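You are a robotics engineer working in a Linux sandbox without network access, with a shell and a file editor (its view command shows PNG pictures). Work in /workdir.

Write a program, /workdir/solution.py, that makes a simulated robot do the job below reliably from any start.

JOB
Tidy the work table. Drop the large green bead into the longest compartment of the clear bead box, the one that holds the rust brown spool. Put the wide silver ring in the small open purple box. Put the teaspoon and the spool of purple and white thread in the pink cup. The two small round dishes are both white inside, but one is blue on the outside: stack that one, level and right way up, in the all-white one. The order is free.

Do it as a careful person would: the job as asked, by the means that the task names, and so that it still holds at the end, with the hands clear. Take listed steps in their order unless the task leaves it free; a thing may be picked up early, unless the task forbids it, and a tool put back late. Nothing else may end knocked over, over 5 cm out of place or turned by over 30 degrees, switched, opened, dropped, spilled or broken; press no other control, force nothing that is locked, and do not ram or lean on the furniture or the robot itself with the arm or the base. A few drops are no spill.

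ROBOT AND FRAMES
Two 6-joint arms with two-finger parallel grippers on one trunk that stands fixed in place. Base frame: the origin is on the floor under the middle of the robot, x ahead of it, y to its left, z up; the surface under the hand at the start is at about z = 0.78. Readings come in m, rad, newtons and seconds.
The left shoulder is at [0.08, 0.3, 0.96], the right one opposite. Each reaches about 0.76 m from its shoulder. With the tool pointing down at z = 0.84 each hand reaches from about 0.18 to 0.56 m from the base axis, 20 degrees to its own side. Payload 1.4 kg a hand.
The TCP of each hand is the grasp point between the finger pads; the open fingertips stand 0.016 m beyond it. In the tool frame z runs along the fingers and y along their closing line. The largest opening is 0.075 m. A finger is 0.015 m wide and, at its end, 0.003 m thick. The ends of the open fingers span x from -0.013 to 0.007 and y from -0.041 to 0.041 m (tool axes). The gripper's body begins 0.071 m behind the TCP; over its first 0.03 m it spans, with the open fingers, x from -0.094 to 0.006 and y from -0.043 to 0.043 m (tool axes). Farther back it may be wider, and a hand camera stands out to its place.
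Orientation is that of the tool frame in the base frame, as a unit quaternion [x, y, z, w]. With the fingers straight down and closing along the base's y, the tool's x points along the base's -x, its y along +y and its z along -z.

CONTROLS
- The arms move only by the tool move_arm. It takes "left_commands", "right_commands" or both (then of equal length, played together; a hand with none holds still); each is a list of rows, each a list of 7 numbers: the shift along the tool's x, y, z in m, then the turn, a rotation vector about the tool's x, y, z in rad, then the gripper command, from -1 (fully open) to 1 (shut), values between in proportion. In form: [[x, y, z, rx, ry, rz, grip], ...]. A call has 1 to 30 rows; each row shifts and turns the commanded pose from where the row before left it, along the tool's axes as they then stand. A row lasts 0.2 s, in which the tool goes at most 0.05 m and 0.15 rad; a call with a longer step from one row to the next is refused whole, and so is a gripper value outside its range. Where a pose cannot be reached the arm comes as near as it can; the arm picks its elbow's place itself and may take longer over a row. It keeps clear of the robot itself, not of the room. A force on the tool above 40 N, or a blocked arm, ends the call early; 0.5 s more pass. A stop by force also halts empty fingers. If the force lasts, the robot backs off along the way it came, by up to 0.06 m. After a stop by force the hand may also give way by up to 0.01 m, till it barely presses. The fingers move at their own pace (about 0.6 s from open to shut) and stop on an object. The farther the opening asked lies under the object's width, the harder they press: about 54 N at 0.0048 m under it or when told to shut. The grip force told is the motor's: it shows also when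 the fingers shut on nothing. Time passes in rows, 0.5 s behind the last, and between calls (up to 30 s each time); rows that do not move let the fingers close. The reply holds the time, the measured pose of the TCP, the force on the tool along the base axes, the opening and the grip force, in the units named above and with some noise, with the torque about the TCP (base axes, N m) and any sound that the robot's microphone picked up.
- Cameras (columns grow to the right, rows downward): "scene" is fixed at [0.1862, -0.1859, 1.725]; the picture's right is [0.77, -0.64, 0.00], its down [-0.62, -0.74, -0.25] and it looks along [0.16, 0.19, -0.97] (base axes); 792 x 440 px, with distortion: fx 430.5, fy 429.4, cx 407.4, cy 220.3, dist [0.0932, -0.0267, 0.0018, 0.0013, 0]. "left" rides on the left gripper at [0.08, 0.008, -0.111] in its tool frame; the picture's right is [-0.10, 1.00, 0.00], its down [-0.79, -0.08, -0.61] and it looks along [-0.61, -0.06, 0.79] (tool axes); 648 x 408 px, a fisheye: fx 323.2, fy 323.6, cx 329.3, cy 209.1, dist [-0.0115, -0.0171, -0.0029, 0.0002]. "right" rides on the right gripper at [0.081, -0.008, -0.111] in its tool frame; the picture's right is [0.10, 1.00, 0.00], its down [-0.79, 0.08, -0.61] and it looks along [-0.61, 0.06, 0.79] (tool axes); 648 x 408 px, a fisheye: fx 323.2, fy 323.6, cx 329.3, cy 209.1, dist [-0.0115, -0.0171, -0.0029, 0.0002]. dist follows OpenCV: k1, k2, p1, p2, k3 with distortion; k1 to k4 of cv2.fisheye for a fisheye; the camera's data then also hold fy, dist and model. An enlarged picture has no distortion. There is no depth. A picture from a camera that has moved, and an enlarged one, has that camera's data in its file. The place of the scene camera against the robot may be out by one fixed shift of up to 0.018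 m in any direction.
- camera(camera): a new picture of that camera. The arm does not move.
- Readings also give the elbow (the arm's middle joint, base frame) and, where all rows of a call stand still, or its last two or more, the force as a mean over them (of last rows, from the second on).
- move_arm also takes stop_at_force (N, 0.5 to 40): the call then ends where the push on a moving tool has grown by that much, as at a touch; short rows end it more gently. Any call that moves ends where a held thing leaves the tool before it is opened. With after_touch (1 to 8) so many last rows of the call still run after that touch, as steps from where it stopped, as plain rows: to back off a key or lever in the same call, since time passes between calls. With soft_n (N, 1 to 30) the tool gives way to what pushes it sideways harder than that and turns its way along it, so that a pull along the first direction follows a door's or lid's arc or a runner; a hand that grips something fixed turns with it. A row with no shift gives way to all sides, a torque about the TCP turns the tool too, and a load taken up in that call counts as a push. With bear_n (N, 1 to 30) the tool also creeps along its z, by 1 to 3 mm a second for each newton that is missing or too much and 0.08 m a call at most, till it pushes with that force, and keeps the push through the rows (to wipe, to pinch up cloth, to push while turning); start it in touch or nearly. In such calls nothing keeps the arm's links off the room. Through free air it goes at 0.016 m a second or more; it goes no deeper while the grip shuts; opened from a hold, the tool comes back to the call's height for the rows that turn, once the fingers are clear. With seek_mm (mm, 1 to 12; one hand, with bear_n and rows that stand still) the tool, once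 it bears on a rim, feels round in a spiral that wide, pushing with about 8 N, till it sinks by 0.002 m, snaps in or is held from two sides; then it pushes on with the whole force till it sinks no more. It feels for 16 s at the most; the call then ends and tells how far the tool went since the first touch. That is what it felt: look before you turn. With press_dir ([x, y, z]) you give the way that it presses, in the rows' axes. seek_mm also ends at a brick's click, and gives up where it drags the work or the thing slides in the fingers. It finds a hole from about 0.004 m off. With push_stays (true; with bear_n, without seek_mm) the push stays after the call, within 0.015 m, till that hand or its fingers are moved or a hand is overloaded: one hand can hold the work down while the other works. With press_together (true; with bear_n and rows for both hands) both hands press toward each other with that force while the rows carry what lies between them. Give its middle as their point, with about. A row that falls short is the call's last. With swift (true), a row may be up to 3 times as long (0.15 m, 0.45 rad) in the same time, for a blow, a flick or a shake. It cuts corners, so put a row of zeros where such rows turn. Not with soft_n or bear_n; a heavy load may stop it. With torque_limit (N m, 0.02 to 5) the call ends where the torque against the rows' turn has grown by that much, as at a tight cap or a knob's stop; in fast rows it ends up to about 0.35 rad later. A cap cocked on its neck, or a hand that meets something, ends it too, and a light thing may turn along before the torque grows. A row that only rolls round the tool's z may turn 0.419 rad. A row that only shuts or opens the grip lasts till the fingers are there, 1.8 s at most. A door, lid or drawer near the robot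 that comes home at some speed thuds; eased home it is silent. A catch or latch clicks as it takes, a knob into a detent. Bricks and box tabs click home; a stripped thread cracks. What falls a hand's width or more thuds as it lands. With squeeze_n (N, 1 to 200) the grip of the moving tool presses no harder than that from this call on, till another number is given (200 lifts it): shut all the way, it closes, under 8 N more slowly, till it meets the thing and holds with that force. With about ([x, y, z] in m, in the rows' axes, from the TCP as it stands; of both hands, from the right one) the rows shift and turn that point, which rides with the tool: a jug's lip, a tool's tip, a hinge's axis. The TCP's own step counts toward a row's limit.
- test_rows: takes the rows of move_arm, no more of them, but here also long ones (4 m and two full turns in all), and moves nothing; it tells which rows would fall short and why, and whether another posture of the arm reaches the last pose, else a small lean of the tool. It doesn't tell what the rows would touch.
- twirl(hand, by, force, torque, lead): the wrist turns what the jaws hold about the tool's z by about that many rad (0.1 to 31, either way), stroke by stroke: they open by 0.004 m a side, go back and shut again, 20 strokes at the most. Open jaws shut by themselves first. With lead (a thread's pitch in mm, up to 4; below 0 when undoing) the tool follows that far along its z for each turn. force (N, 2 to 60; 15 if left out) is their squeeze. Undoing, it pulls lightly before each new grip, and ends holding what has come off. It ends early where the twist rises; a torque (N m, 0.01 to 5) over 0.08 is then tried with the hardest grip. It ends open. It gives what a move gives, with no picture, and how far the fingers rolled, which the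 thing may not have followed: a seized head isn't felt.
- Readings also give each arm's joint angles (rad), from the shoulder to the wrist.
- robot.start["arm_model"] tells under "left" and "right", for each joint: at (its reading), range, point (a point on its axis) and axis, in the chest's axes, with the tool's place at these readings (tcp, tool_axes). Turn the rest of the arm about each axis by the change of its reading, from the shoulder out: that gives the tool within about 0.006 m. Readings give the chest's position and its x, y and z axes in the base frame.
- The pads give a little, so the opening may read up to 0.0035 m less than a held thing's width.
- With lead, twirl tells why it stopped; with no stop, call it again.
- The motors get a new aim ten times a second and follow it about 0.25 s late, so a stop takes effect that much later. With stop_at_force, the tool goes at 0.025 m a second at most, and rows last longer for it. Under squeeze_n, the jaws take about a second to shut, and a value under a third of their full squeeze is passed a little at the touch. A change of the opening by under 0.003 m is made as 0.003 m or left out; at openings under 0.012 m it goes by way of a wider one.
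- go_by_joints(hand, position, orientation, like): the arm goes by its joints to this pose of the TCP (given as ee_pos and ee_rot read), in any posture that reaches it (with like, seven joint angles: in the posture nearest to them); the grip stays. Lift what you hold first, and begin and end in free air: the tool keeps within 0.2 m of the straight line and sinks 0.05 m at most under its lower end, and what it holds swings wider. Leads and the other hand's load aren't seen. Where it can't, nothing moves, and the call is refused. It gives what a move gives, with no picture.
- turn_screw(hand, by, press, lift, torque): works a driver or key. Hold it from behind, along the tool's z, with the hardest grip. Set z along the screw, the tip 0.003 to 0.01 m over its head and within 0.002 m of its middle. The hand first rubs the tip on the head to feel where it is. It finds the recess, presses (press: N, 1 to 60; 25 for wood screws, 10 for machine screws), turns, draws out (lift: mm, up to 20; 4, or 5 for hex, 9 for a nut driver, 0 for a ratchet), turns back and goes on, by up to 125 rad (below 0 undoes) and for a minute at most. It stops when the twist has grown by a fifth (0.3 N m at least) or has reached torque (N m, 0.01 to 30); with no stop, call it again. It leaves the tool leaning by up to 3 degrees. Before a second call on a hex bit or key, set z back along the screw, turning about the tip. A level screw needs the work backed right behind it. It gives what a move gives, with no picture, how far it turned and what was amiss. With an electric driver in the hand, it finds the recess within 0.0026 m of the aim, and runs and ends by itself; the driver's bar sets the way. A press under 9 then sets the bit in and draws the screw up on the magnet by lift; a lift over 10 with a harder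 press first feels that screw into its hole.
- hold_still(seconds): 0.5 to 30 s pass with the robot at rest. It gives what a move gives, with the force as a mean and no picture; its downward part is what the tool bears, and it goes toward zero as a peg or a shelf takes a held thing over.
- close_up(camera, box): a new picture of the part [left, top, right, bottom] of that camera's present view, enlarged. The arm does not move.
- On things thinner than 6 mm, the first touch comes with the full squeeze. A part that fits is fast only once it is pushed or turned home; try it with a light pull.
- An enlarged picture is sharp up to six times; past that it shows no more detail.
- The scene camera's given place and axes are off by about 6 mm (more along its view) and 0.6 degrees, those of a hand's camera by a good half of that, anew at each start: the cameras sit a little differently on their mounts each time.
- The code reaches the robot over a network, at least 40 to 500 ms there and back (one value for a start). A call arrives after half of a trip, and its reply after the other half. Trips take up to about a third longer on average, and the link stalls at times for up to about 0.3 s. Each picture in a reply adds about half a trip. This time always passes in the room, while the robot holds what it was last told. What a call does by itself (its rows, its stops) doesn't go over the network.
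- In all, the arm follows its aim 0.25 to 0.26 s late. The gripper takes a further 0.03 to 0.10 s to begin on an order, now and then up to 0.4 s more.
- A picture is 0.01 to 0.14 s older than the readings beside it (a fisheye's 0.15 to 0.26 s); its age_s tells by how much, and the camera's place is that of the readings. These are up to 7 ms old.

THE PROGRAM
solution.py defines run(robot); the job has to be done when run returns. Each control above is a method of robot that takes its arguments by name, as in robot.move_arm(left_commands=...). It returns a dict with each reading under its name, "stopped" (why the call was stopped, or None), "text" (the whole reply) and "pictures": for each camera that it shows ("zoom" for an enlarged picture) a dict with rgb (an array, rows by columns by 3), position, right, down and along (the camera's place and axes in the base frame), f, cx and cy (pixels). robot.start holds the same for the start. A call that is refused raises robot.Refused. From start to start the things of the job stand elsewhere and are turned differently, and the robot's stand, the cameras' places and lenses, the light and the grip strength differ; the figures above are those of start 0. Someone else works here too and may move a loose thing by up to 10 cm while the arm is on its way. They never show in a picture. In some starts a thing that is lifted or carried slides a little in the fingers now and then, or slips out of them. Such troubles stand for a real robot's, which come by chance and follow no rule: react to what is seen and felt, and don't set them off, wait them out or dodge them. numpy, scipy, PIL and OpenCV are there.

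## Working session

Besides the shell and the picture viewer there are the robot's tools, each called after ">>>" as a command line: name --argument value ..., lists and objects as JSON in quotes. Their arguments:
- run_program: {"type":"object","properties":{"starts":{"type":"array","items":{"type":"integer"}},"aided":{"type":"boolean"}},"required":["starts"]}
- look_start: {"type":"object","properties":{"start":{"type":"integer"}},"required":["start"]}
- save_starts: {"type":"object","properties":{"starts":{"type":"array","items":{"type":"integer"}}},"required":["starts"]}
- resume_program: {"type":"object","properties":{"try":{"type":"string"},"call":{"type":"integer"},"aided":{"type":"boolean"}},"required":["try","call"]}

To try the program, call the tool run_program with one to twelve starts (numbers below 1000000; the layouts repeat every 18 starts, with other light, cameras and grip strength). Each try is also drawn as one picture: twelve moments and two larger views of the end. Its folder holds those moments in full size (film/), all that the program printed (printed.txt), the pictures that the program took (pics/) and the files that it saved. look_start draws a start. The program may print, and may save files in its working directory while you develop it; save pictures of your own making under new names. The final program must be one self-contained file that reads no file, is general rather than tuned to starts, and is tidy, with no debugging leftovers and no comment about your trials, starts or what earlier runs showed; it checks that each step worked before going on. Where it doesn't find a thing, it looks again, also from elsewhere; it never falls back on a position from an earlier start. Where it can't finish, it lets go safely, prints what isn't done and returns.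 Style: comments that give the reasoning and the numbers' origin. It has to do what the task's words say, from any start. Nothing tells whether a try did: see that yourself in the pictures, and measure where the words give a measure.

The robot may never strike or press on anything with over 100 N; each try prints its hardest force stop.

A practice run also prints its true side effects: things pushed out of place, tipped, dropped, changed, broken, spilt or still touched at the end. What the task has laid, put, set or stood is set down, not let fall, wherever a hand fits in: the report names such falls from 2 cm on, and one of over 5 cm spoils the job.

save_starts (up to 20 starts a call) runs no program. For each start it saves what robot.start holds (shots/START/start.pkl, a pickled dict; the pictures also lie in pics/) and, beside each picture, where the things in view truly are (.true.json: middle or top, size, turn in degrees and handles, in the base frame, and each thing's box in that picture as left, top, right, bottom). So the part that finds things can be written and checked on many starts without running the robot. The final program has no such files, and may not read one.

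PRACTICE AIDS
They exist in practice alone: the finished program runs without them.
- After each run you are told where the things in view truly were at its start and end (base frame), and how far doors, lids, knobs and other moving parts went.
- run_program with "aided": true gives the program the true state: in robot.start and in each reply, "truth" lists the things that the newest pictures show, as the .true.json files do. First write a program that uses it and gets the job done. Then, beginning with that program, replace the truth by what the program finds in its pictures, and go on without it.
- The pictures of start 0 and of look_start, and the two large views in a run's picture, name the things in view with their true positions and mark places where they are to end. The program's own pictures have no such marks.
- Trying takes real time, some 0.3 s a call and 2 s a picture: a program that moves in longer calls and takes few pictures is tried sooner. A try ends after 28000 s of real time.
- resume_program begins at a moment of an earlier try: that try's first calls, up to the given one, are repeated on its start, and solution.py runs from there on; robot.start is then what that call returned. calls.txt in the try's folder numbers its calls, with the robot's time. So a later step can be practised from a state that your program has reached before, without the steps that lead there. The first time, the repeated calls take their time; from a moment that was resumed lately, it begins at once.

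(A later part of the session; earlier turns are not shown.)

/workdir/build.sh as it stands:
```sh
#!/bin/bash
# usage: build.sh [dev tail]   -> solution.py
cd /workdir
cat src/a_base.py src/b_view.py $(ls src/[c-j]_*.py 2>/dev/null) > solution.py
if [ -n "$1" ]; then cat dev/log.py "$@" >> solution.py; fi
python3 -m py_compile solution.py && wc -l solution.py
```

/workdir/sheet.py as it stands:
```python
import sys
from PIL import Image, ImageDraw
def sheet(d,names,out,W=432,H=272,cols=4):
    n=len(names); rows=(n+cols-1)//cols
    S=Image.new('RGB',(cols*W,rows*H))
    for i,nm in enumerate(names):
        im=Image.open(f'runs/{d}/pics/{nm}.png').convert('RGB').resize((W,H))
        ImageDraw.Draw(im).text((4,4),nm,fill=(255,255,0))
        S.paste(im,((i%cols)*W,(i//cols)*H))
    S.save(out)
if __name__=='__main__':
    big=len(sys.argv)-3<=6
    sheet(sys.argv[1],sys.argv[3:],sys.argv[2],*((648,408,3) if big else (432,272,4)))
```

View /workdir/runs/044_start424/film.png

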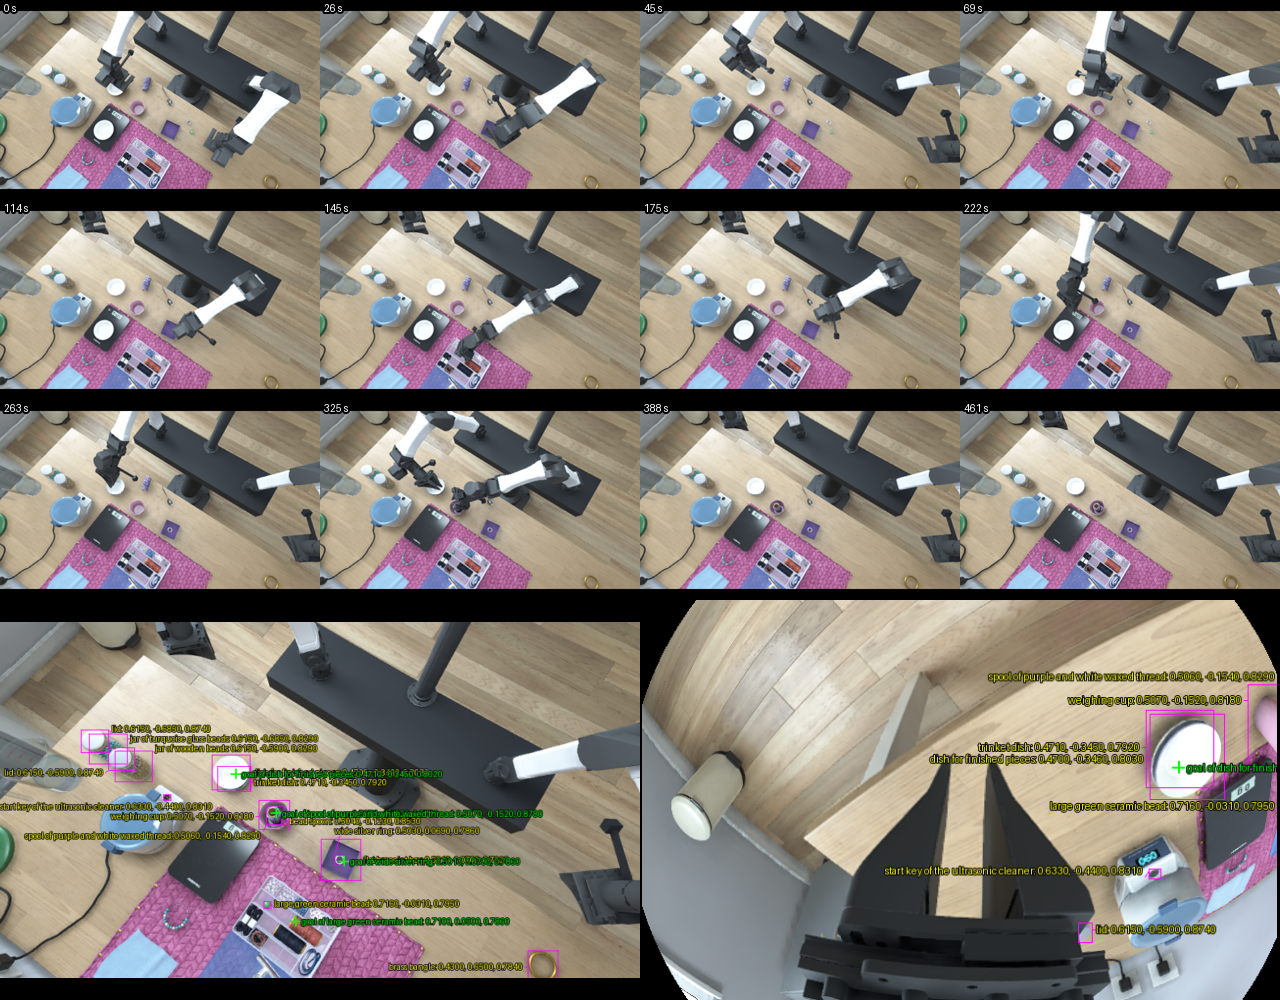

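```bash
cd /workdir; ./build.sh dev/full.py
```

```text
2309 solution.py
```

>>> run_program --starts '[424,422]' --aided true

```text
start 424: the program ran to its end; ended at 418 s after 259 calls; force stops 0; side effects: none; picture: runs/045_start424/film.png
truly, at the start (base frame, m): large green ceramic bead middle [0.442, 0.18, 0.787], turned -60.0 degrees; long cell of the bead box top [0.71, 0.05, 0.786], turned -90.0 degrees; wide silver ring middle [0.403, 0.137, 0.783], turned 86.0 degrees; flat bracelet box middle [0.501, 0.07, 0.793], turned 99.0 degrees; bead spoon middle [0.342, -0.063, 0.787], turned 59.0 degrees; weighing cup middle [0.507, -0.152, 0.818], turned -177.0 degrees; spool of purple and white waxed thread middle [0.35, -0.205, 0.799], turned 20.0 degrees; dish for finished pieces middle [0.708, -0.235, 0.814], turned -90.0 degrees; trinket dish middle [0.471, -0.345, 0.792], turned 98.0 degrees; bead scale tare button middle [0.604, -0.29, 0.803], slid to -0.0 (shut 0.0, open 0.002); start key of the ultrasonic cleaner middle [0.633, -0.44, 0.831], slid to -0.0 (shut 0.0, open 0.002); bead scale middle [0.69, -0.235, 0.793], turned -90.0 degrees; silver flower link middle [0.661, 0.157, 0.787], turned -10.0 degrees; start key of the UV lamp middle [0.665, 0.475, 0.869], slid to -0.0 (shut 0.0, open 0.002); silver flower link middle [0.659, 0.149, 0.789], turned -114.0 degrees; silver flower link middle [0.658, 0.135, 0.787], turned -48.0 degrees
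truly, at the end (base frame, m): large green ceramic bead middle [0.714, -0.026, 0.795], turned -121.0 degrees; long cell of the bead box top [0.71, 0.05, 0.786], turned -90.0 degrees; wide silver ring middle [0.499, 0.071, 0.786], turned -125.0 degrees; flat bracelet box middle [0.501, 0.07, 0.793], turned 99.0 degrees; bead spoon middle [0.504, -0.123, 0.853], turned -103.0 degrees; weighing cup middle [0.507, -0.152, 0.818], turned -177.0 degrees; spool of purple and white waxed thread middle [0.501, -0.154, 0.829], turned -63.0 degrees; dish for finished pieces middle [0.468, -0.345, 0.803], turned -89.0 degrees; trinket dish middle [0.471, -0.345, 0.792], turned 99.0 degrees; brass bangle middle [0.43, 0.65, 0.784], turned -90.0 degrees; lid middle [0.615, -0.59, 0.874], turned -90.0 degrees; jar of wooden beads middle [0.615, -0.59, 0.829], turned -90.0 degrees; lid middle [0.615, -0.685, 0.874], turned -90.0 degrees; start key of the ultrasonic cleaner middle [0.633, -0.44, 0.831], slid to -0.0 (shut 0.0, open 0.002); mould of pink resin gel middle [0.605, 0.65, 0.788], turned -90.0 degrees; jar of turquoise glass beads middle [0.615, -0.685, 0.829], turned -90.0 degrees
truly, parts that move: bead scale tare button slides from 0 (shut) to 2 (open) mm: -0 at the start, -0 to -0 on the way, -0 at the end; start key of the ultrasonic cleaner slides from 0 (shut) to 2 (open) mm: -0 at the start, -0 to -0 on the way, -0 at the end; start key of the UV lamp slides from 0 (shut) to 2 (open) mm: -0 at the start, -0 to -0 on the way, -0 at the end; lid of the ultrasonic cleaner turns from 0 (shut) to 102 (open) degrees: -0 at the start, -0 to -0 on the way, -0 at the end
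The bead is in the bead box.
The ring is in the purple box.
The blue dish is in the white dish.
The spool is in the cup.
The spoon is in the cup.
calls 259 cpu 72

start 422: the program ran to its end; ended at 460 s after 266 calls; force stops 0; side effects: none; picture: runs/045_start422/film.png
truly, at the start (base frame, m): large green ceramic bead middle [0.456, 0.15, 0.787], turned -104.0 degrees; long cell of the bead box top [0.71, 0.05, 0.786], turned -90.0 degrees; wide silver ring middle [0.449, 0.286, 0.783], turned 88.0 degrees; flat bracelet box middle [0.366, 0.165, 0.793], turned -30.0 degrees; bead spoon middle [0.454, -0.008, 0.787], turned -157.0 degrees; weighing cup middle [0.455, -0.184, 0.818], turned -174.0 degrees; spool of purple and white waxed thread middle [0.318, -0.095, 0.799], turned -86.0 degrees; dish for finished pieces middle [0.708, -0.235, 0.814], turned -90.0 degrees; trinket dish middle [0.452, -0.351, 0.792], turned 107.0 degrees; bead scale tare button middle [0.604, -0.29, 0.803], slid to -0.0 (shut 0.0, open 0.002); start key of the ultrasonic cleaner middle [0.633, -0.44, 0.831], slid to -0.0 (shut 0.0, open 0.002); bead scale middle [0.69, -0.235, 0.793], turned -90.0 degrees; silver flower link middle [0.659, 0.149, 0.789], turned -114.0 degrees; start key of the UV lamp middle [0.665, 0.475, 0.869], slid to -0.0 (shut 0.0, open 0.002); silver flower link middle [0.658, 0.135, 0.787], turned -48.0 degrees; silver flower link middle [0.672, 0.156, 0.788], turned -42.0 degrees
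truly, at the end (base frame, m): large green ceramic bead middle [0.699, -0.055, 0.795], turned -94.0 degrees; long cell of the bead box top [0.71, 0.05, 0.786], turned -90.0 degrees; wide silver ring middle [0.365, 0.168, 0.786], turned 59.0 degrees; flat bracelet box middle [0.366, 0.165, 0.793], turned -30.0 degrees; bead spoon middle [0.486, -0.203, 0.85], turned 145.0 degrees; weighing cup middle [0.455, -0.184, 0.818], turned -174.0 degrees; spool of purple and white waxed thread middle [0.449, -0.181, 0.829], turned -117.0 degrees; dish for finished pieces middle [0.454, -0.354, 0.803], turned -116.0 degrees; trinket dish middle [0.45, -0.351, 0.792], turned 107.0 degrees; lid middle [0.615, -0.59, 0.874], turned -90.0 degrees; jar of wooden beads middle [0.615, -0.59, 0.829], turned -90.0 degrees; lid middle [0.615, -0.685, 0.874], turned -90.0 degrees; start key of the ultrasonic cleaner middle [0.633, -0.44, 0.831], slid to -0.0 (shut 0.0, open 0.002); jar of turquoise glass beads middle [0.615, -0.685, 0.829], turned -90.0 degrees
truly, parts that move: bead scale tare button slides from 0 (shut) to 2 (open) mm: -0 at the start, -0 to -0 on the way, -0 at the end; start key of the ultrasonic cleaner slides from 0 (shut) to 2 (open) mm: -0 at the start, -0 to -0 on the way, -0 at the end; start key of the UV lamp slides from 0 (shut) to 2 (open) mm: -0 at the start, -0 to -0 on the way, -0 at the end; lid of the ultrasonic cleaner turns from 0 (shut) to 102 (open) degrees: -0 at the start, -0 to -0 on the way, -0 at the end; tray of the UV lamp slides from 0 (shut) to 92 (open) mm: 0 at the start, 0 to 0 on the way, 0 at the end
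The bead is in the bead box.
The ring is in the purple box.
The blue dish is in the white dish.
The spool is in the cup.
The spoon is in the cup.
calls 266 cpu 75
```

```bash
cd /workdir; cp clean_043.py solution.py; python3 - <<'E'
import glob,os
for r in ('044_start424','044_start422'):
    cams=[l.split() for l in open(f'runs/{r}/calls.txt') if l.split()[-1]=='camera']
    pics=sorted(os.path.basename(p)[:-4] for p in glob.glob(f'runs/{r}/pics/*.png') if not os.path.basename(p).startswith('000'))
    print(r,len(cams),len(pics))
    print(' '.join(f'{c[0]}@{c[1]}={p}' for c,p in list(zip(cams,pics))[44:]))
E
cat runs/044_start424/pics/241_right.json | head -50
```

```text
044_start424 69 69
165@279.6=194_left 176@297.9=206_left 179@301.4=209_right 185@308.0=216_left 187@309.8=218_left 188@310.2=219_right 197@324.6=229_right 200@329.3=232_left 208@345.2=241_right 210@348.1=243_right 222@367.6=256_right 225@370.7=259_right 230@379.6=264_right 233@383.2=267_right 239@395.4=274_right 242@399.3=277_right 252@416.8=288_right 255@422.4=291_left 260@427.0=296_right 261@427.7=297_left 266@433.0=303_right 267@433.6=304_left 271@438.2=308_right 272@438.9=309_left 281@452.1=318_left
044_start422 86 86
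178@325.3=209_right 181@330.6=212_left 188@338.7=219_right 189@339.5=220_left 199@356.2=231_right 202@360.1=234_right 210@374.9=243_left 213@379.2=246_left 229@403.3=263_left 235@415.5=270_right 238@418.6=273_right 243@428.9=278_right 246@433.0=282_right 252@445.0=288_left 255@449.3=291_left 271@473.1=308_left 277@486.3=315_right 280@489.6=318_right 285@501.6=323_left 288@505.6=327_left 294@517.4=333_left 298@522.8=337_left 315@548.2=355_left 321@559.8=362_right 324@562.9=365_right 329@572.7=370_left 332@576.9=373_left 338@588.8=379_right 342@594.3=384_right 354@613.3=396_right 356@615.3=398_right 359@620.6=401_left 365@627.1=408_right 367@629.1=410_right 368@629.7=411_left 371@633.3=414_right 373@635.4=416_right 374@636.0=417_left 378@641.9=421_right 380@643.9=423_right 381@644.5=424_left 393@663.3=437_left
{"position": [0.2534, -0.2314, 0.9401], "right": [-0.8988, 0.4352, -0.052], "down": [0.1014, 0.3219, 0.9414], "along": [0.4264, 0.8409, -0.3334], "f": 323.2, "cx": 329.3, "cy": 209.1, "fy": 323.6, "dist": [-0.0115, -0.0171, -0.0029, 0.0002], "model": "fisheye", "age_s": 0.227}
```

```bash
cd /workdir; python3 sheet.py 044_start424 /tmp/s.png 241_right 243_right 256_right 264_right 274_right 277_right; python3 sheet.py 044_start422 /tmp/s2.png 231_right 234_right 243_left 246_left 263_left 270_right 273_right 288_left 291_left 308_left 315_right 323_left 327_left 333_left 337_left 355_left 362_right 370_left 373_left 379_right; cat runs/044_start422/printed.txt; ls runs/044_start424/film
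```

```text
Setback with the spoon: the spoon is not where it was.
Setback with the spoon: the spoon is not where it was.
Setback with the spoon: the spoon is not where it was.
The bead is in the bead box.
The ring is in the purple box.
The blue dish is in the white dish.
The spool is in the cup.
The spoon is in the cup.
00_0s.png
01_26s.png
02_45s.png
03_69s.png
04_114s.png
05_145s.png
06_175s.png
07_222s.png
08_263s.png
09_325s.png
10_388s.png
11_461s.png
```

View /tmp/s.png

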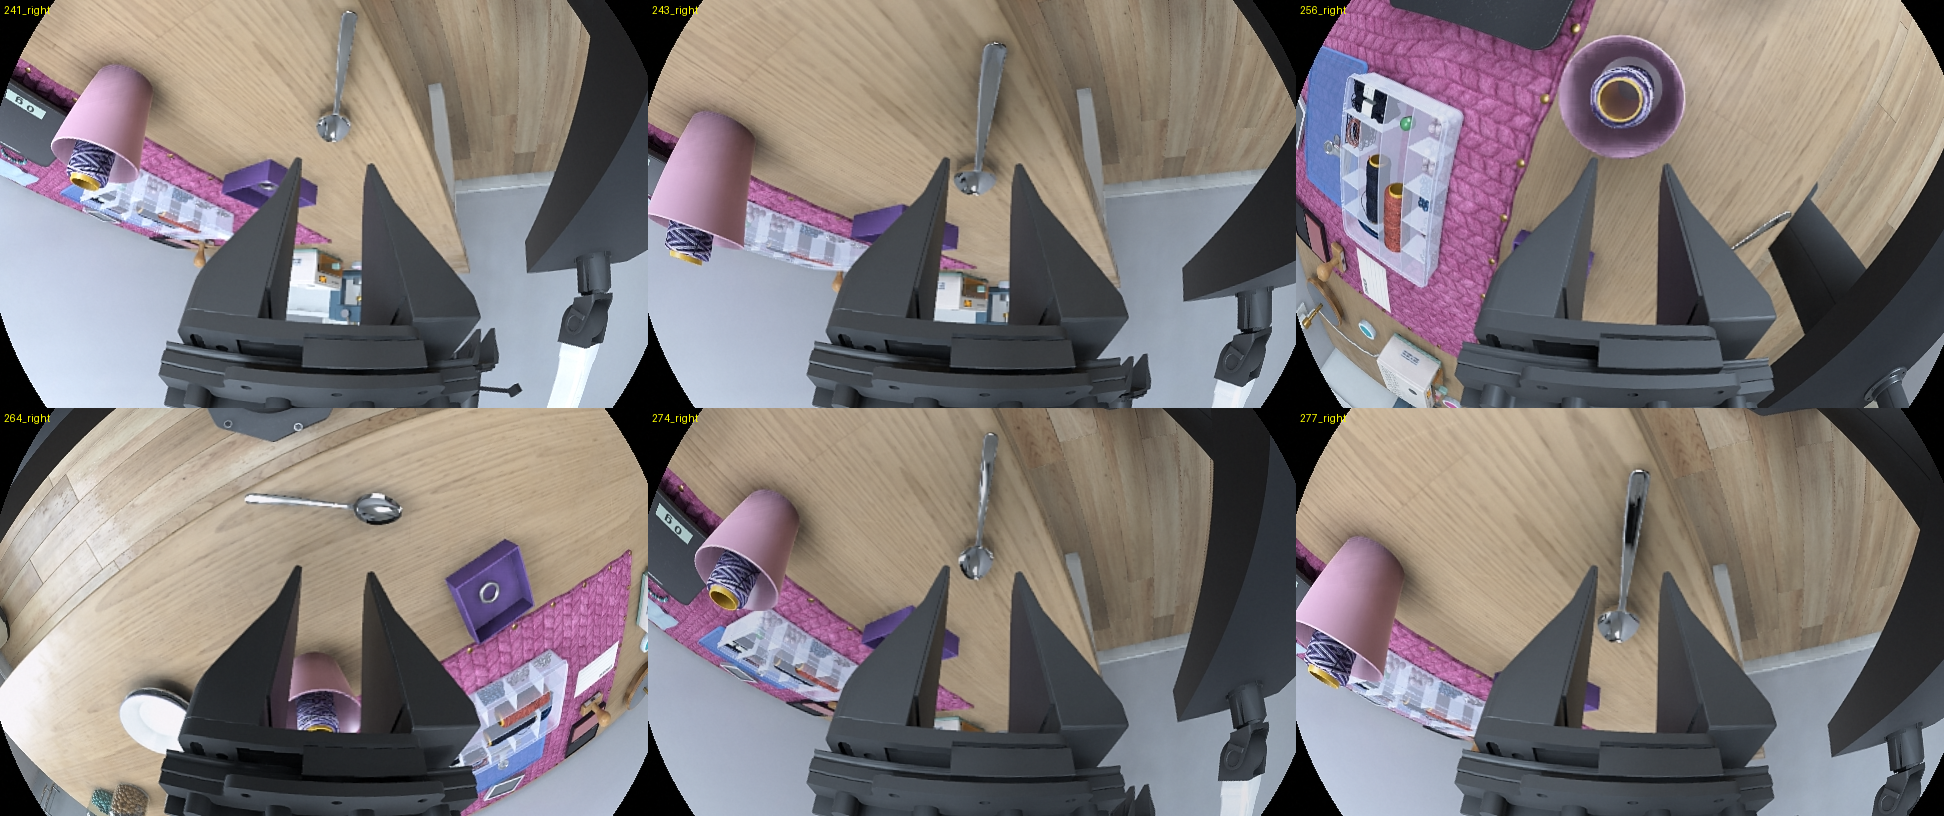

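View /tmp/s2.png

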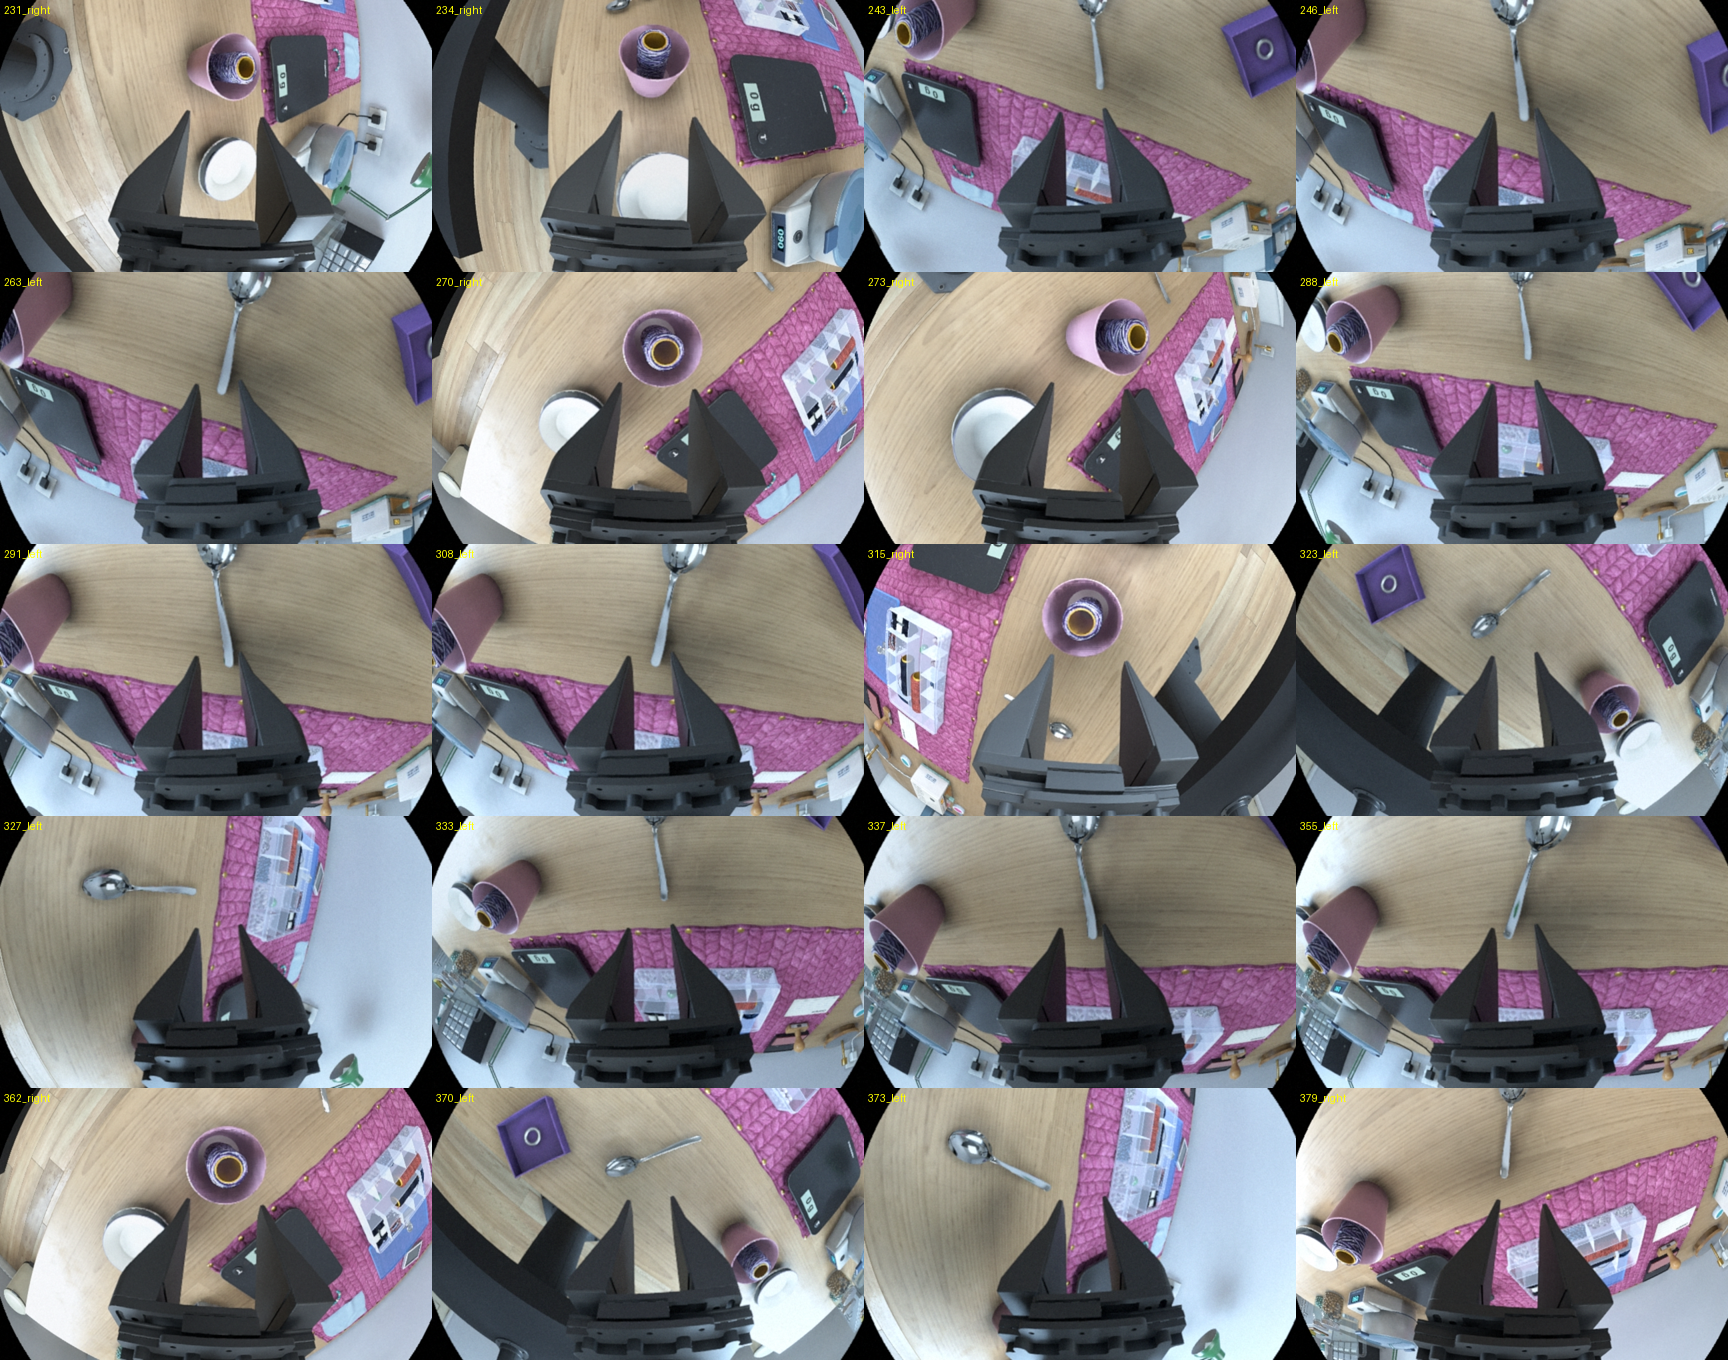

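```bash
cd /workdir; sed -n 208,232p runs/044_start422/calls.txt; cat > solution.py <<'E'
def run(robot):
    print(robot.start["text"][:1500])
E
```

```text
208 370.6 s test_rows
209 374.7 s move_arm
210 374.9 s camera
211 377.9 s move_arm
212 379.0 s move_arm
213 379.2 s camera
214 381.0 s move_arm
215 382.9 s move_arm
216 384.0 s move_arm
217 385.3 s move_arm
218 386.4 s move_arm
219 387.6 s move_arm
220 390.2 s move_arm
221 391.3 s move_arm
222 393.0 s move_arm
223 394.7 s move_arm
224 395.8 s move_arm
225 398.3 s move_arm
226 400.8 s move_arm
227 401.9 s move_arm
228 403.0 s move_arm
229 403.3 s camera
230 407.4 s move_arm
231 407.6 s test_rows
232 411.7 s move_arm
```

>>> resume_program --try "044_start424" --call 216 --aided true

```text
start 424: the program ran to its end; ended at 356 s after 0 calls; force stops 1, the hardest at 40 N; side effects: none; picture: runs/046_start424/film.png
truly, at the start (base frame, m): large green ceramic bead middle [0.442, 0.18, 0.787], turned -60.0 degrees; long cell of the bead box top [0.71, 0.05, 0.786], turned -90.0 degrees; wide silver ring middle [0.403, 0.137, 0.783], turned 86.0 degrees; flat bracelet box middle [0.501, 0.07, 0.793], turned 99.0 degrees; bead spoon middle [0.342, -0.063, 0.787], turned 59.0 degrees; weighing cup middle [0.507, -0.152, 0.818], turned -177.0 degrees; spool of purple and white waxed thread middle [0.35, -0.205, 0.799], turned 20.0 degrees; dish for finished pieces middle [0.708, -0.235, 0.814], turned -90.0 degrees; trinket dish middle [0.471, -0.345, 0.792], turned 98.0 degrees; bead scale tare button middle [0.604, -0.29, 0.803], slid to -0.0 (shut 0.0, open 0.002); start key of the ultrasonic cleaner middle [0.633, -0.44, 0.831], slid to -0.0 (shut 0.0, open 0.002); bead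 scale middle [0.69, -0.235, 0.793], turned -90.0 degrees; silver flower link middle [0.661, 0.157, 0.787], turned -10.0 degrees; start key of the UV lamp middle [0.665, 0.475, 0.869], slid to -0.0 (shut 0.0, open 0.002); silver flower link middle [0.659, 0.149, 0.789], turned -114.0 degrees; silver flower link middle [0.658, 0.135, 0.787], turned -48.0 degrees
truly, at the end (base frame, m): large green ceramic bead middle [0.716, -0.031, 0.795], turned -155.0 degrees; long cell of the bead box top [0.71, 0.05, 0.786], turned -90.0 degrees; wide silver ring middle [0.503, 0.069, 0.786], turned -169.0 degrees; flat bracelet box middle [0.501, 0.07, 0.793], turned 99.0 degrees; bead spoon middle [0.342, -0.063, 0.787], turned 59.0 degrees; weighing cup middle [0.507, -0.152, 0.818], turned -177.0 degrees; spool of purple and white waxed thread middle [0.506, -0.154, 0.829], turned 22.0 degrees; dish for finished pieces middle [0.47, -0.346, 0.803], turned -91.0 degrees; trinket dish middle [0.471, -0.345, 0.792], turned 98.0 degrees; brass bangle middle [0.43, 0.65, 0.784], turned -90.0 degrees; pale pink glass bead middle [0.655, -0.053, 0.791], turned -15.0 degrees; pale pink glass bead middle [0.655, -0.044, 0.791], turned -94.0 degrees; pale pink glass bead middle [0.655, -0.034, 0.791], turned -79.0 degrees; pale pink glass bead middle [0.659, -0.049, 0.799], turned 114.0 degrees; pale pink glass bead middle [0.655, -0.017, 0.791], turned -119.0 degrees; pale pink glass bead middle [0.655, -0.007, 0.791], turned 68.0 degrees
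truly, parts that move: bead scale tare button slides from 0 (shut) to 2 (open) mm: -0 at the start, -0 to -0 on the way, -0 at the end; start key of the ultrasonic cleaner slides from 0 (shut) to 2 (open) mm: -0 at the start, -0 to -0 on the way, -0 at the end; start key of the UV lamp slides from 0 (shut) to 2 (open) mm: -0 at the start, -0 to -0 on the way, -0 at the end; lid of the ultrasonic cleaner turns from 0 (shut) to 102 (open) degrees: -0 at the start, -0 to -0 on the way, -0 at the end
t: 356.4
left_ee_pos: [0.2486, 0.5221, 0.9803]
left_ee_rot: [-0.343, 0.939, -0.001, 0.002]
left_ft_force: [-0.4, -0.2, 0.2]
left_torque: [-0.03, 0.01, 0.0]
left_opening: 0.0469
left_grip_force: 0.1
left_joint angles: [-0.846, 0.236, 0.0, 1.557, 1.344, 1.567, -0.147]
left_elbow: [0.1141, 0.3611, 1.217]
right_ee_pos: [0.3285, -0.0885, 0.8289]
right_ee_rot: [-0.476, 0.831, 0.147, 0.249]
right_ft_force: [2.8, 2.0, -1.4]
right_torque: [0.0, 0.0, -0.02]
right_opening: 0.028
right_grip_force: 0.2
right_joint angles: [0.593, 0.164, 0.0, 2.361, 0.08, 1.323, -0.377]
right_elbow: [0.1118, -0.2651, 1.2199]
right joints allow a turn about the tool's z of: [2.618, -1.745]
chest position: [-0.0, -0.0, 0.96]
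chest axes: [[1.0, 0.0, 0.0], [0.0, 1.0, 0.0], [0.0, 0.0, 1.0]]
stops so far: 1, the hardest at 40 N
```

```bash
cd /workdir; cat > solution.py <<'E'
def run(robot):
    s = robot.start
    print({k: s[k] for k in s if k.startswith("right") or k in ("t", "stopped")})
E
```

```text
(no output)
```

>>> resume_program --try "044_start424" --call 213

```text
start 424: the program ran to its end; ended at 353 s after 0 calls; force stops 1, the hardest at 40 N; side effects: none; picture: runs/047_start424/film.png
truly, at the start (base frame, m): large green ceramic bead middle [0.442, 0.18, 0.787], turned -60.0 degrees; long cell of the bead box top [0.71, 0.05, 0.786], turned -90.0 degrees; wide silver ring middle [0.403, 0.137, 0.783], turned 86.0 degrees; flat bracelet box middle [0.501, 0.07, 0.793], turned 99.0 degrees; bead spoon middle [0.342, -0.063, 0.787], turned 59.0 degrees; weighing cup middle [0.507, -0.152, 0.818], turned -177.0 degrees; spool of purple and white waxed thread middle [0.35, -0.205, 0.799], turned 20.0 degrees; dish for finished pieces middle [0.708, -0.235, 0.814], turned -90.0 degrees; trinket dish middle [0.471, -0.345, 0.792], turned 98.0 degrees; bead scale tare button middle [0.604, -0.29, 0.803], slid to -0.0 (shut 0.0, open 0.002); start key of the ultrasonic cleaner middle [0.633, -0.44, 0.831], slid to -0.0 (shut 0.0, open 0.002); bead scale middle [0.69, -0.235, 0.793], turned -90.0 degrees; silver flower link middle [0.661, 0.157, 0.787], turned -10.0 degrees; start key of the UV lamp middle [0.665, 0.475, 0.869], slid to -0.0 (shut 0.0, open 0.002); silver flower link middle [0.659, 0.149, 0.789], turned -114.0 degrees; silver flower link middle [0.658, 0.135, 0.787], turned -48.0 degrees
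truly, at the end (base frame, m): large green ceramic bead middle [0.716, -0.031, 0.795], turned -155.0 degrees; long cell of the bead box top [0.71, 0.05, 0.786], turned -90.0 degrees; wide silver ring middle [0.503, 0.069, 0.786], turned -169.0 degrees; flat bracelet box middle [0.501, 0.07, 0.793], turned 99.0 degrees; bead spoon middle [0.342, -0.063, 0.787], turned 59.0 degrees; weighing cup middle [0.507, -0.152, 0.818], turned -177.0 degrees; spool of purple and white waxed thread middle [0.506, -0.154, 0.829], turned 22.0 degrees; dish for finished pieces middle [0.47, -0.346, 0.803], turned -91.0 degrees; trinket dish middle [0.471, -0.345, 0.792], turned 98.0 degrees; brass bangle middle [0.43, 0.65, 0.784], turned -90.0 degrees; pale pink glass bead middle [0.655, -0.053, 0.791], turned -15.0 degrees; pale pink glass bead middle [0.655, -0.044, 0.791], turned -94.0 degrees; pale pink glass bead middle [0.655, -0.034, 0.791], turned -79.0 degrees; pale pink glass bead middle [0.659, -0.049, 0.799], turned 114.0 degrees; pale pink glass bead middle [0.655, -0.017, 0.791], turned -119.0 degrees; pale pink glass bead middle [0.655, -0.007, 0.791], turned 68.0 degrees
truly, parts that move: bead scale tare button slides from 0 (shut) to 2 (open) mm: -0 at the start, -0 to -0 on the way, -0 at the end; start key of the ultrasonic cleaner slides from 0 (shut) to 2 (open) mm: -0 at the start, -0 to -0 on the way, -0 at the end; start key of the UV lamp slides from 0 (shut) to 2 (open) mm: -0 at the start, -0 to -0 on the way, -0 at the end; lid of the ultrasonic cleaner turns from 0 (shut) to 102 (open) degrees: -0 at the start, -0 to -0 on the way, -0 at the end
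{'stopped': 'stopped in row 3 (right hand): the force on the tool passed its limit at 40 N (the readings are from after the stop); the commanded pose is now the measured one', 't': 352.6, 'right_ee_pos': [0.3279, -0.0874, 0.7952], 'right_ee_rot': [-0.476, 0.832, 0.147, 0.245], 'right_ft_force': [0.1, -0.6, 0.0], 'right_torque': [0.05, 0.0, 0.03], 'right_opening': 0.0278, 'right_grip_force': 0.2, 'right_joint angles': [0.597, 0.276, 0.0, 2.4, -0.063, 1.323, -0.375], 'right_elbow': [0.1358, -0.2481, 1.2139], "right joints allow a turn about the tool's z of": [2.618, -1.745]}
```

>>> resume_program --try "044_start424" --call 214

```text
start 424: the program ran to its end; ended at 354 s after 0 calls; force stops 1, the hardest at 40 N; side effects: none; picture: runs/048_start424/film.png
truly, at the start (base frame, m): large green ceramic bead middle [0.442, 0.18, 0.787], turned -60.0 degrees; long cell of the bead box top [0.71, 0.05, 0.786], turned -90.0 degrees; wide silver ring middle [0.403, 0.137, 0.783], turned 86.0 degrees; flat bracelet box middle [0.501, 0.07, 0.793], turned 99.0 degrees; bead spoon middle [0.342, -0.063, 0.787], turned 59.0 degrees; weighing cup middle [0.507, -0.152, 0.818], turned -177.0 degrees; spool of purple and white waxed thread middle [0.35, -0.205, 0.799], turned 20.0 degrees; dish for finished pieces middle [0.708, -0.235, 0.814], turned -90.0 degrees; trinket dish middle [0.471, -0.345, 0.792], turned 98.0 degrees; bead scale tare button middle [0.604, -0.29, 0.803], slid to -0.0 (shut 0.0, open 0.002); start key of the ultrasonic cleaner middle [0.633, -0.44, 0.831], slid to -0.0 (shut 0.0, open 0.002); bead scale middle [0.69, -0.235, 0.793], turned -90.0 degrees; silver flower link middle [0.661, 0.157, 0.787], turned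 -10.0 degrees; start key of the UV lamp middle [0.665, 0.475, 0.869], slid to -0.0 (shut 0.0, open 0.002); silver flower link middle [0.659, 0.149, 0.789], turned -114.0 degrees; silver flower link middle [0.658, 0.135, 0.787], turned -48.0 degrees
truly, at the end (base frame, m): large green ceramic bead middle [0.716, -0.031, 0.795], turned -155.0 degrees; long cell of the bead box top [0.71, 0.05, 0.786], turned -90.0 degrees; wide silver ring middle [0.503, 0.069, 0.786], turned -169.0 degrees; flat bracelet box middle [0.501, 0.07, 0.793], turned 99.0 degrees; bead spoon middle [0.342, -0.063, 0.787], turned 59.0 degrees; weighing cup middle [0.507, -0.152, 0.818], turned -177.0 degrees; spool of purple and white waxed thread middle [0.506, -0.154, 0.829], turned 22.0 degrees; dish for finished pieces middle [0.47, -0.346, 0.803], turned -91.0 degrees; trinket dish middle [0.471, -0.345, 0.792], turned 98.0 degrees; brass bangle middle [0.43, 0.65, 0.784], turned -90.0 degrees; pale pink glass bead middle [0.655, -0.053, 0.791], turned -15.0 degrees; pale pink glass bead middle [0.655, -0.044, 0.791], turned -94.0 degrees; pale pink glass bead middle [0.655, -0.034, 0.791], turned -79.0 degrees; pale pink glass bead middle [0.659, -0.049, 0.799], turned 114.0 degrees; pale pink glass bead middle [0.655, -0.017, 0.791], turned -119.0 degrees; pale pink glass bead middle [0.655, -0.007, 0.791], turned 68.0 degrees
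truly, parts that move: bead scale tare button slides from 0 (shut) to 2 (open) mm: -0 at the start, -0 to -0 on the way, -0 at the end; start key of the ultrasonic cleaner slides from 0 (shut) to 2 (open) mm: -0 at the start, -0 to -0 on the way, -0 at the end; start key of the UV lamp slides from 0 (shut) to 2 (open) mm: -0 at the start, -0 to -0 on the way, -0 at the end
{'stopped': None, 't': 353.8, 'right_ee_pos': [0.3282, -0.0867, 0.8017], 'right_ee_rot': [-0.476, 0.832, 0.147, 0.244], 'right_ft_force': [0.5, -0.8, -3.2], 'right_torque': [0.06, -0.07, 0.04], 'right_opening': 0.028, 'right_grip_force': 0.2, 'right_joint angles': [0.599, 0.255, 0.0, 2.388, -0.028, 1.323, -0.375], 'right_elbow': [0.1318, -0.2511, 1.2149], "right joints allow a turn about the tool's z of": [2.618, -1.745]}
```

```bash
cd /workdir; cat > solution.py <<'E'
import numpy as np
def run(robot):
    s = robot.start
    def show(s): print({k[5:]: s[k] for k in s if k.startswith("left") and k[5:] in ("ee_pos","ee_rot","ft_force","opening","grip_force")}, s["t"])
    show(s)
    robot.camera(camera="left")
    show(robot.move_arm(left_commands=[[0,0,0,0,0,0,1]], squeeze_n=25))
    r = robot.camera(camera="left")
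    print([t for t in r["truth"] if "spoon" in str(t)] if isinstance(r["truth"], list) else str(r["truth"])[:300])
    show(robot.move_arm(left_commands=[[0,0,0,0,0,0,1]]*3))
    show(robot.move_arm(left_commands=[[0,0,-0.01,0,0,0,1]]*2+[[0,0,0,0,0,0,1]]*2))
    robot.camera(camera="left")
E
```

```text
(no output)
```

>>> resume_program --try "044_start422" --call 219 --aided true

```text
start 422: the program ran to its end; ended at 393 s after 6 calls; force stops 0; side effects: spoon is still touched; picture: runs/049_start422/film.png
truly, at the start (base frame, m): large green ceramic bead middle [0.456, 0.15, 0.787], turned -104.0 degrees; long cell of the bead box top [0.71, 0.05, 0.786], turned -90.0 degrees; wide silver ring middle [0.449, 0.286, 0.783], turned 88.0 degrees; flat bracelet box middle [0.366, 0.165, 0.793], turned -30.0 degrees; bead spoon middle [0.454, -0.008, 0.787], turned -157.0 degrees; weighing cup middle [0.455, -0.184, 0.818], turned -174.0 degrees; spool of purple and white waxed thread middle [0.318, -0.095, 0.799], turned -86.0 degrees; dish for finished pieces middle [0.708, -0.235, 0.814], turned -90.0 degrees; trinket dish middle [0.452, -0.351, 0.792], turned 107.0 degrees; bead scale tare button middle [0.604, -0.29, 0.803], slid to -0.0 (shut 0.0, open 0.002); start key of the ultrasonic cleaner middle [0.633, -0.44, 0.831], slid to -0.0 (shut 0.0, open 0.002); bead scale middle [0.69, -0.235, 0.793], turned -90.0 degrees; silver flower link middle [0.659, 0.149, 0.789], turned -114.0 degrees; start key of the UV lamp middle [0.665, 0.475, 0.869], slid to -0.0 (shut 0.0, open 0.002); silver flower link middle [0.658, 0.135, 0.787], turned -48.0 degrees; silver flower link middle [0.672, 0.156, 0.788], turned -42.0 degrees
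truly, at the end (base frame, m): large green ceramic bead middle [0.707, -0.008, 0.795], turned -100.0 degrees; long cell of the bead box top [0.71, 0.05, 0.786], turned -90.0 degrees; wide silver ring middle [0.365, 0.168, 0.786], turned 59.0 degrees; flat bracelet box middle [0.366, 0.165, 0.793], turned -30.0 degrees; bead spoon middle [0.453, -0.006, 0.788], turned -157.0 degrees; weighing cup middle [0.455, -0.184, 0.818], turned -174.0 degrees; spool of purple and white waxed thread middle [0.453, -0.185, 0.829], turned -161.0 degrees; dish for finished pieces middle [0.453, -0.353, 0.803], turned -112.0 degrees; trinket dish middle [0.45, -0.35, 0.792], turned 107.0 degrees; pale pink glass bead middle [0.655, -0.017, 0.791], turned -119.0 degrees; pale pink glass bead middle [0.655, -0.034, 0.791], turned -79.0 degrees; pale pink glass bead middle [0.655, -0.044, 0.791], turned -94.0 degrees; pale pink glass bead middle [0.664, -0.012, 0.791], turned 89.0 degrees; pale pink glass bead middle [0.655, -0.053, 0.791], turned -15.0 degrees; pale pink glass bead middle [0.667, 0.003, 0.799], turned 92.0 degrees; pale pink glass bead middle [0.659, -0.049, 0.799], turned 114.0 degrees
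truly, parts that move: bead scale tare button slides from 0 (shut) to 2 (open) mm: -0 at the start, -0 to -0 on the way, -0 at the end; start key of the ultrasonic cleaner slides from 0 (shut) to 2 (open) mm: -0 at the start, -0 to -0 on the way, -0 at the end; start key of the UV lamp slides from 0 (shut) to 2 (open) mm: -0 at the start, -0 to -0 on the way, -0 at the end; lid of the ultrasonic cleaner turns from 0 (shut) to 102 (open) degrees: -0 at the start, -0 to -0 on the way, -0 at the end; tray of the UV lamp slides from 0 (shut) to 92 (open) mm: 0 at the start, 0 to 0 on the way, 0 at the end
{'ee_pos': [0.4816, 0.0058, 0.8005], 'ee_rot': [-0.182, 0.976, -0.071, 0.101], 'ft_force': [-1.1, -0.1, 5.7], 'opening': 0.0281, 'grip_force': 0.2} 387.6
{'ee_pos': [0.4829, 0.0057, 0.7989], 'ee_rot': [-0.179, 0.975, -0.075, 0.104], 'ft_force': [-5.9, 3.7, 4.2], 'opening': 0.0068, 'grip_force': 35.6} 389.8
[{'name': 'bead spoon', 'centre': [0.455, -0.007, 0.788], 'size': [0.14, 0.029, 0.014], 'yaw': -157.0, 'tilt': 11, 'foot_top_z': [0.778, 0.797], 'handles': [[0.473, 0.0, 0.787]]}]
{'ee_pos': [0.483, 0.0056, 0.7989], 'ee_rot': [-0.179, 0.975, -0.075, 0.104], 'ft_force': [-5.3, 3.5, 4.0], 'opening': 0.0068, 'grip_force': 36.1} 391.4
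{'ee_pos': [0.4801, 0.007, 0.7999], 'ee_rot': [-0.18, 0.976, -0.073, 0.103], 'ft_force': [6.0, -3.3, 0.0], 'opening': 0.0068, 'grip_force': 35.4} 392.8
```

>>> resume_program --try "044_start422" --call 220 --aided true

```text
start 422: the program ran to its end; ended at 395 s after 6 calls; force stops 0; side effects: spoon is still touched; picture: runs/050_start422/film.png
truly, at the start (base frame, m): large green ceramic bead middle [0.456, 0.15, 0.787], turned -104.0 degrees; long cell of the bead box top [0.71, 0.05, 0.786], turned -90.0 degrees; wide silver ring middle [0.449, 0.286, 0.783], turned 88.0 degrees; flat bracelet box middle [0.366, 0.165, 0.793], turned -30.0 degrees; bead spoon middle [0.454, -0.008, 0.787], turned -157.0 degrees; weighing cup middle [0.455, -0.184, 0.818], turned -174.0 degrees; spool of purple and white waxed thread middle [0.318, -0.095, 0.799], turned -86.0 degrees; dish for finished pieces middle [0.708, -0.235, 0.814], turned -90.0 degrees; trinket dish middle [0.452, -0.351, 0.792], turned 107.0 degrees; bead scale tare button middle [0.604, -0.29, 0.803], slid to -0.0 (shut 0.0, open 0.002); start key of the ultrasonic cleaner middle [0.633, -0.44, 0.831], slid to -0.0 (shut 0.0, open 0.002); bead scale middle [0.69, -0.235, 0.793], turned -90.0 degrees; silver flower link middle [0.659, 0.149, 0.789], turned -114.0 degrees; start key of the UV lamp middle [0.665, 0.475, 0.869], slid to -0.0 (shut 0.0, open 0.002); silver flower link middle [0.658, 0.135, 0.787], turned -48.0 degrees; silver flower link middle [0.672, 0.156, 0.788], turned -42.0 degrees
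truly, at the end (base frame, m): large green ceramic bead middle [0.707, -0.008, 0.795], turned -100.0 degrees; long cell of the bead box top [0.71, 0.05, 0.786], turned -90.0 degrees; wide silver ring middle [0.365, 0.168, 0.786], turned 59.0 degrees; flat bracelet box middle [0.366, 0.165, 0.793], turned -30.0 degrees; bead spoon middle [0.453, -0.006, 0.791], turned -168.0 degrees; weighing cup middle [0.455, -0.184, 0.818], turned -174.0 degrees; spool of purple and white waxed thread middle [0.453, -0.185, 0.829], turned -161.0 degrees; dish for finished pieces middle [0.453, -0.353, 0.803], turned -112.0 degrees; trinket dish middle [0.45, -0.35, 0.792], turned 107.0 degrees; pale pink glass bead middle [0.655, -0.017, 0.791], turned -119.0 degrees; pale pink glass bead middle [0.655, -0.034, 0.791], turned -79.0 degrees; pale pink glass bead middle [0.655, -0.044, 0.791], turned -94.0 degrees; pale pink glass bead middle [0.664, -0.012, 0.791], turned 89.0 degrees; pale pink glass bead middle [0.655, -0.053, 0.791], turned -15.0 degrees; pale pink glass bead middle [0.667, 0.003, 0.799], turned 92.0 degrees; pale pink glass bead middle [0.659, -0.049, 0.799], turned 114.0 degrees
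truly, parts that move: bead scale tare button slides from 0 (shut) to 2 (open) mm: -0 at the start, -0 to -0 on the way, -0 at the end; start key of the ultrasonic cleaner slides from 0 (shut) to 2 (open) mm: -0 at the start, -0 to -0 on the way, -0 at the end; start key of the UV lamp slides from 0 (shut) to 2 (open) mm: -0 at the start, -0 to -0 on the way, -0 at the end
{'ee_pos': [0.4858, 0.0031, 0.8005], 'ee_rot': [-0.18, 0.974, -0.081, 0.109], 'ft_force': [-4.2, 1.7, 4.2], 'opening': 0.0015, 'grip_force': 24.7} 390.2
{'ee_pos': [0.4859, 0.003, 0.8005], 'ee_rot': [-0.18, 0.974, -0.081, 0.109], 'ft_force': [-4.3, 2.5, 4.3], 'opening': 0.0015, 'grip_force': 24.8} 391.5
[{'name': 'bead spoon', 'centre': [0.456, -0.008, 0.79], 'size': [0.14, 0.029, 0.014], 'yaw': -168.0, 'tilt': 75, 'foot_top_z': [0.77, 0.811], 'handles': [[0.475, -0.003, 0.789]]}]
{'ee_pos': [0.4859, 0.003, 0.8005], 'ee_rot': [-0.18, 0.974, -0.081, 0.109], 'ft_force': [-3.1, 2.8, 4.3], 'opening': 0.0015, 'grip_force': 24.8} 393.1
{'ee_pos': [0.4823, 0.0047, 0.802], 'ee_rot': [-0.18, 0.975, -0.078, 0.105], 'ft_force': [5.3, -4.1, -0.4], 'opening': 0.0015, 'grip_force': 25.3} 394.6
```

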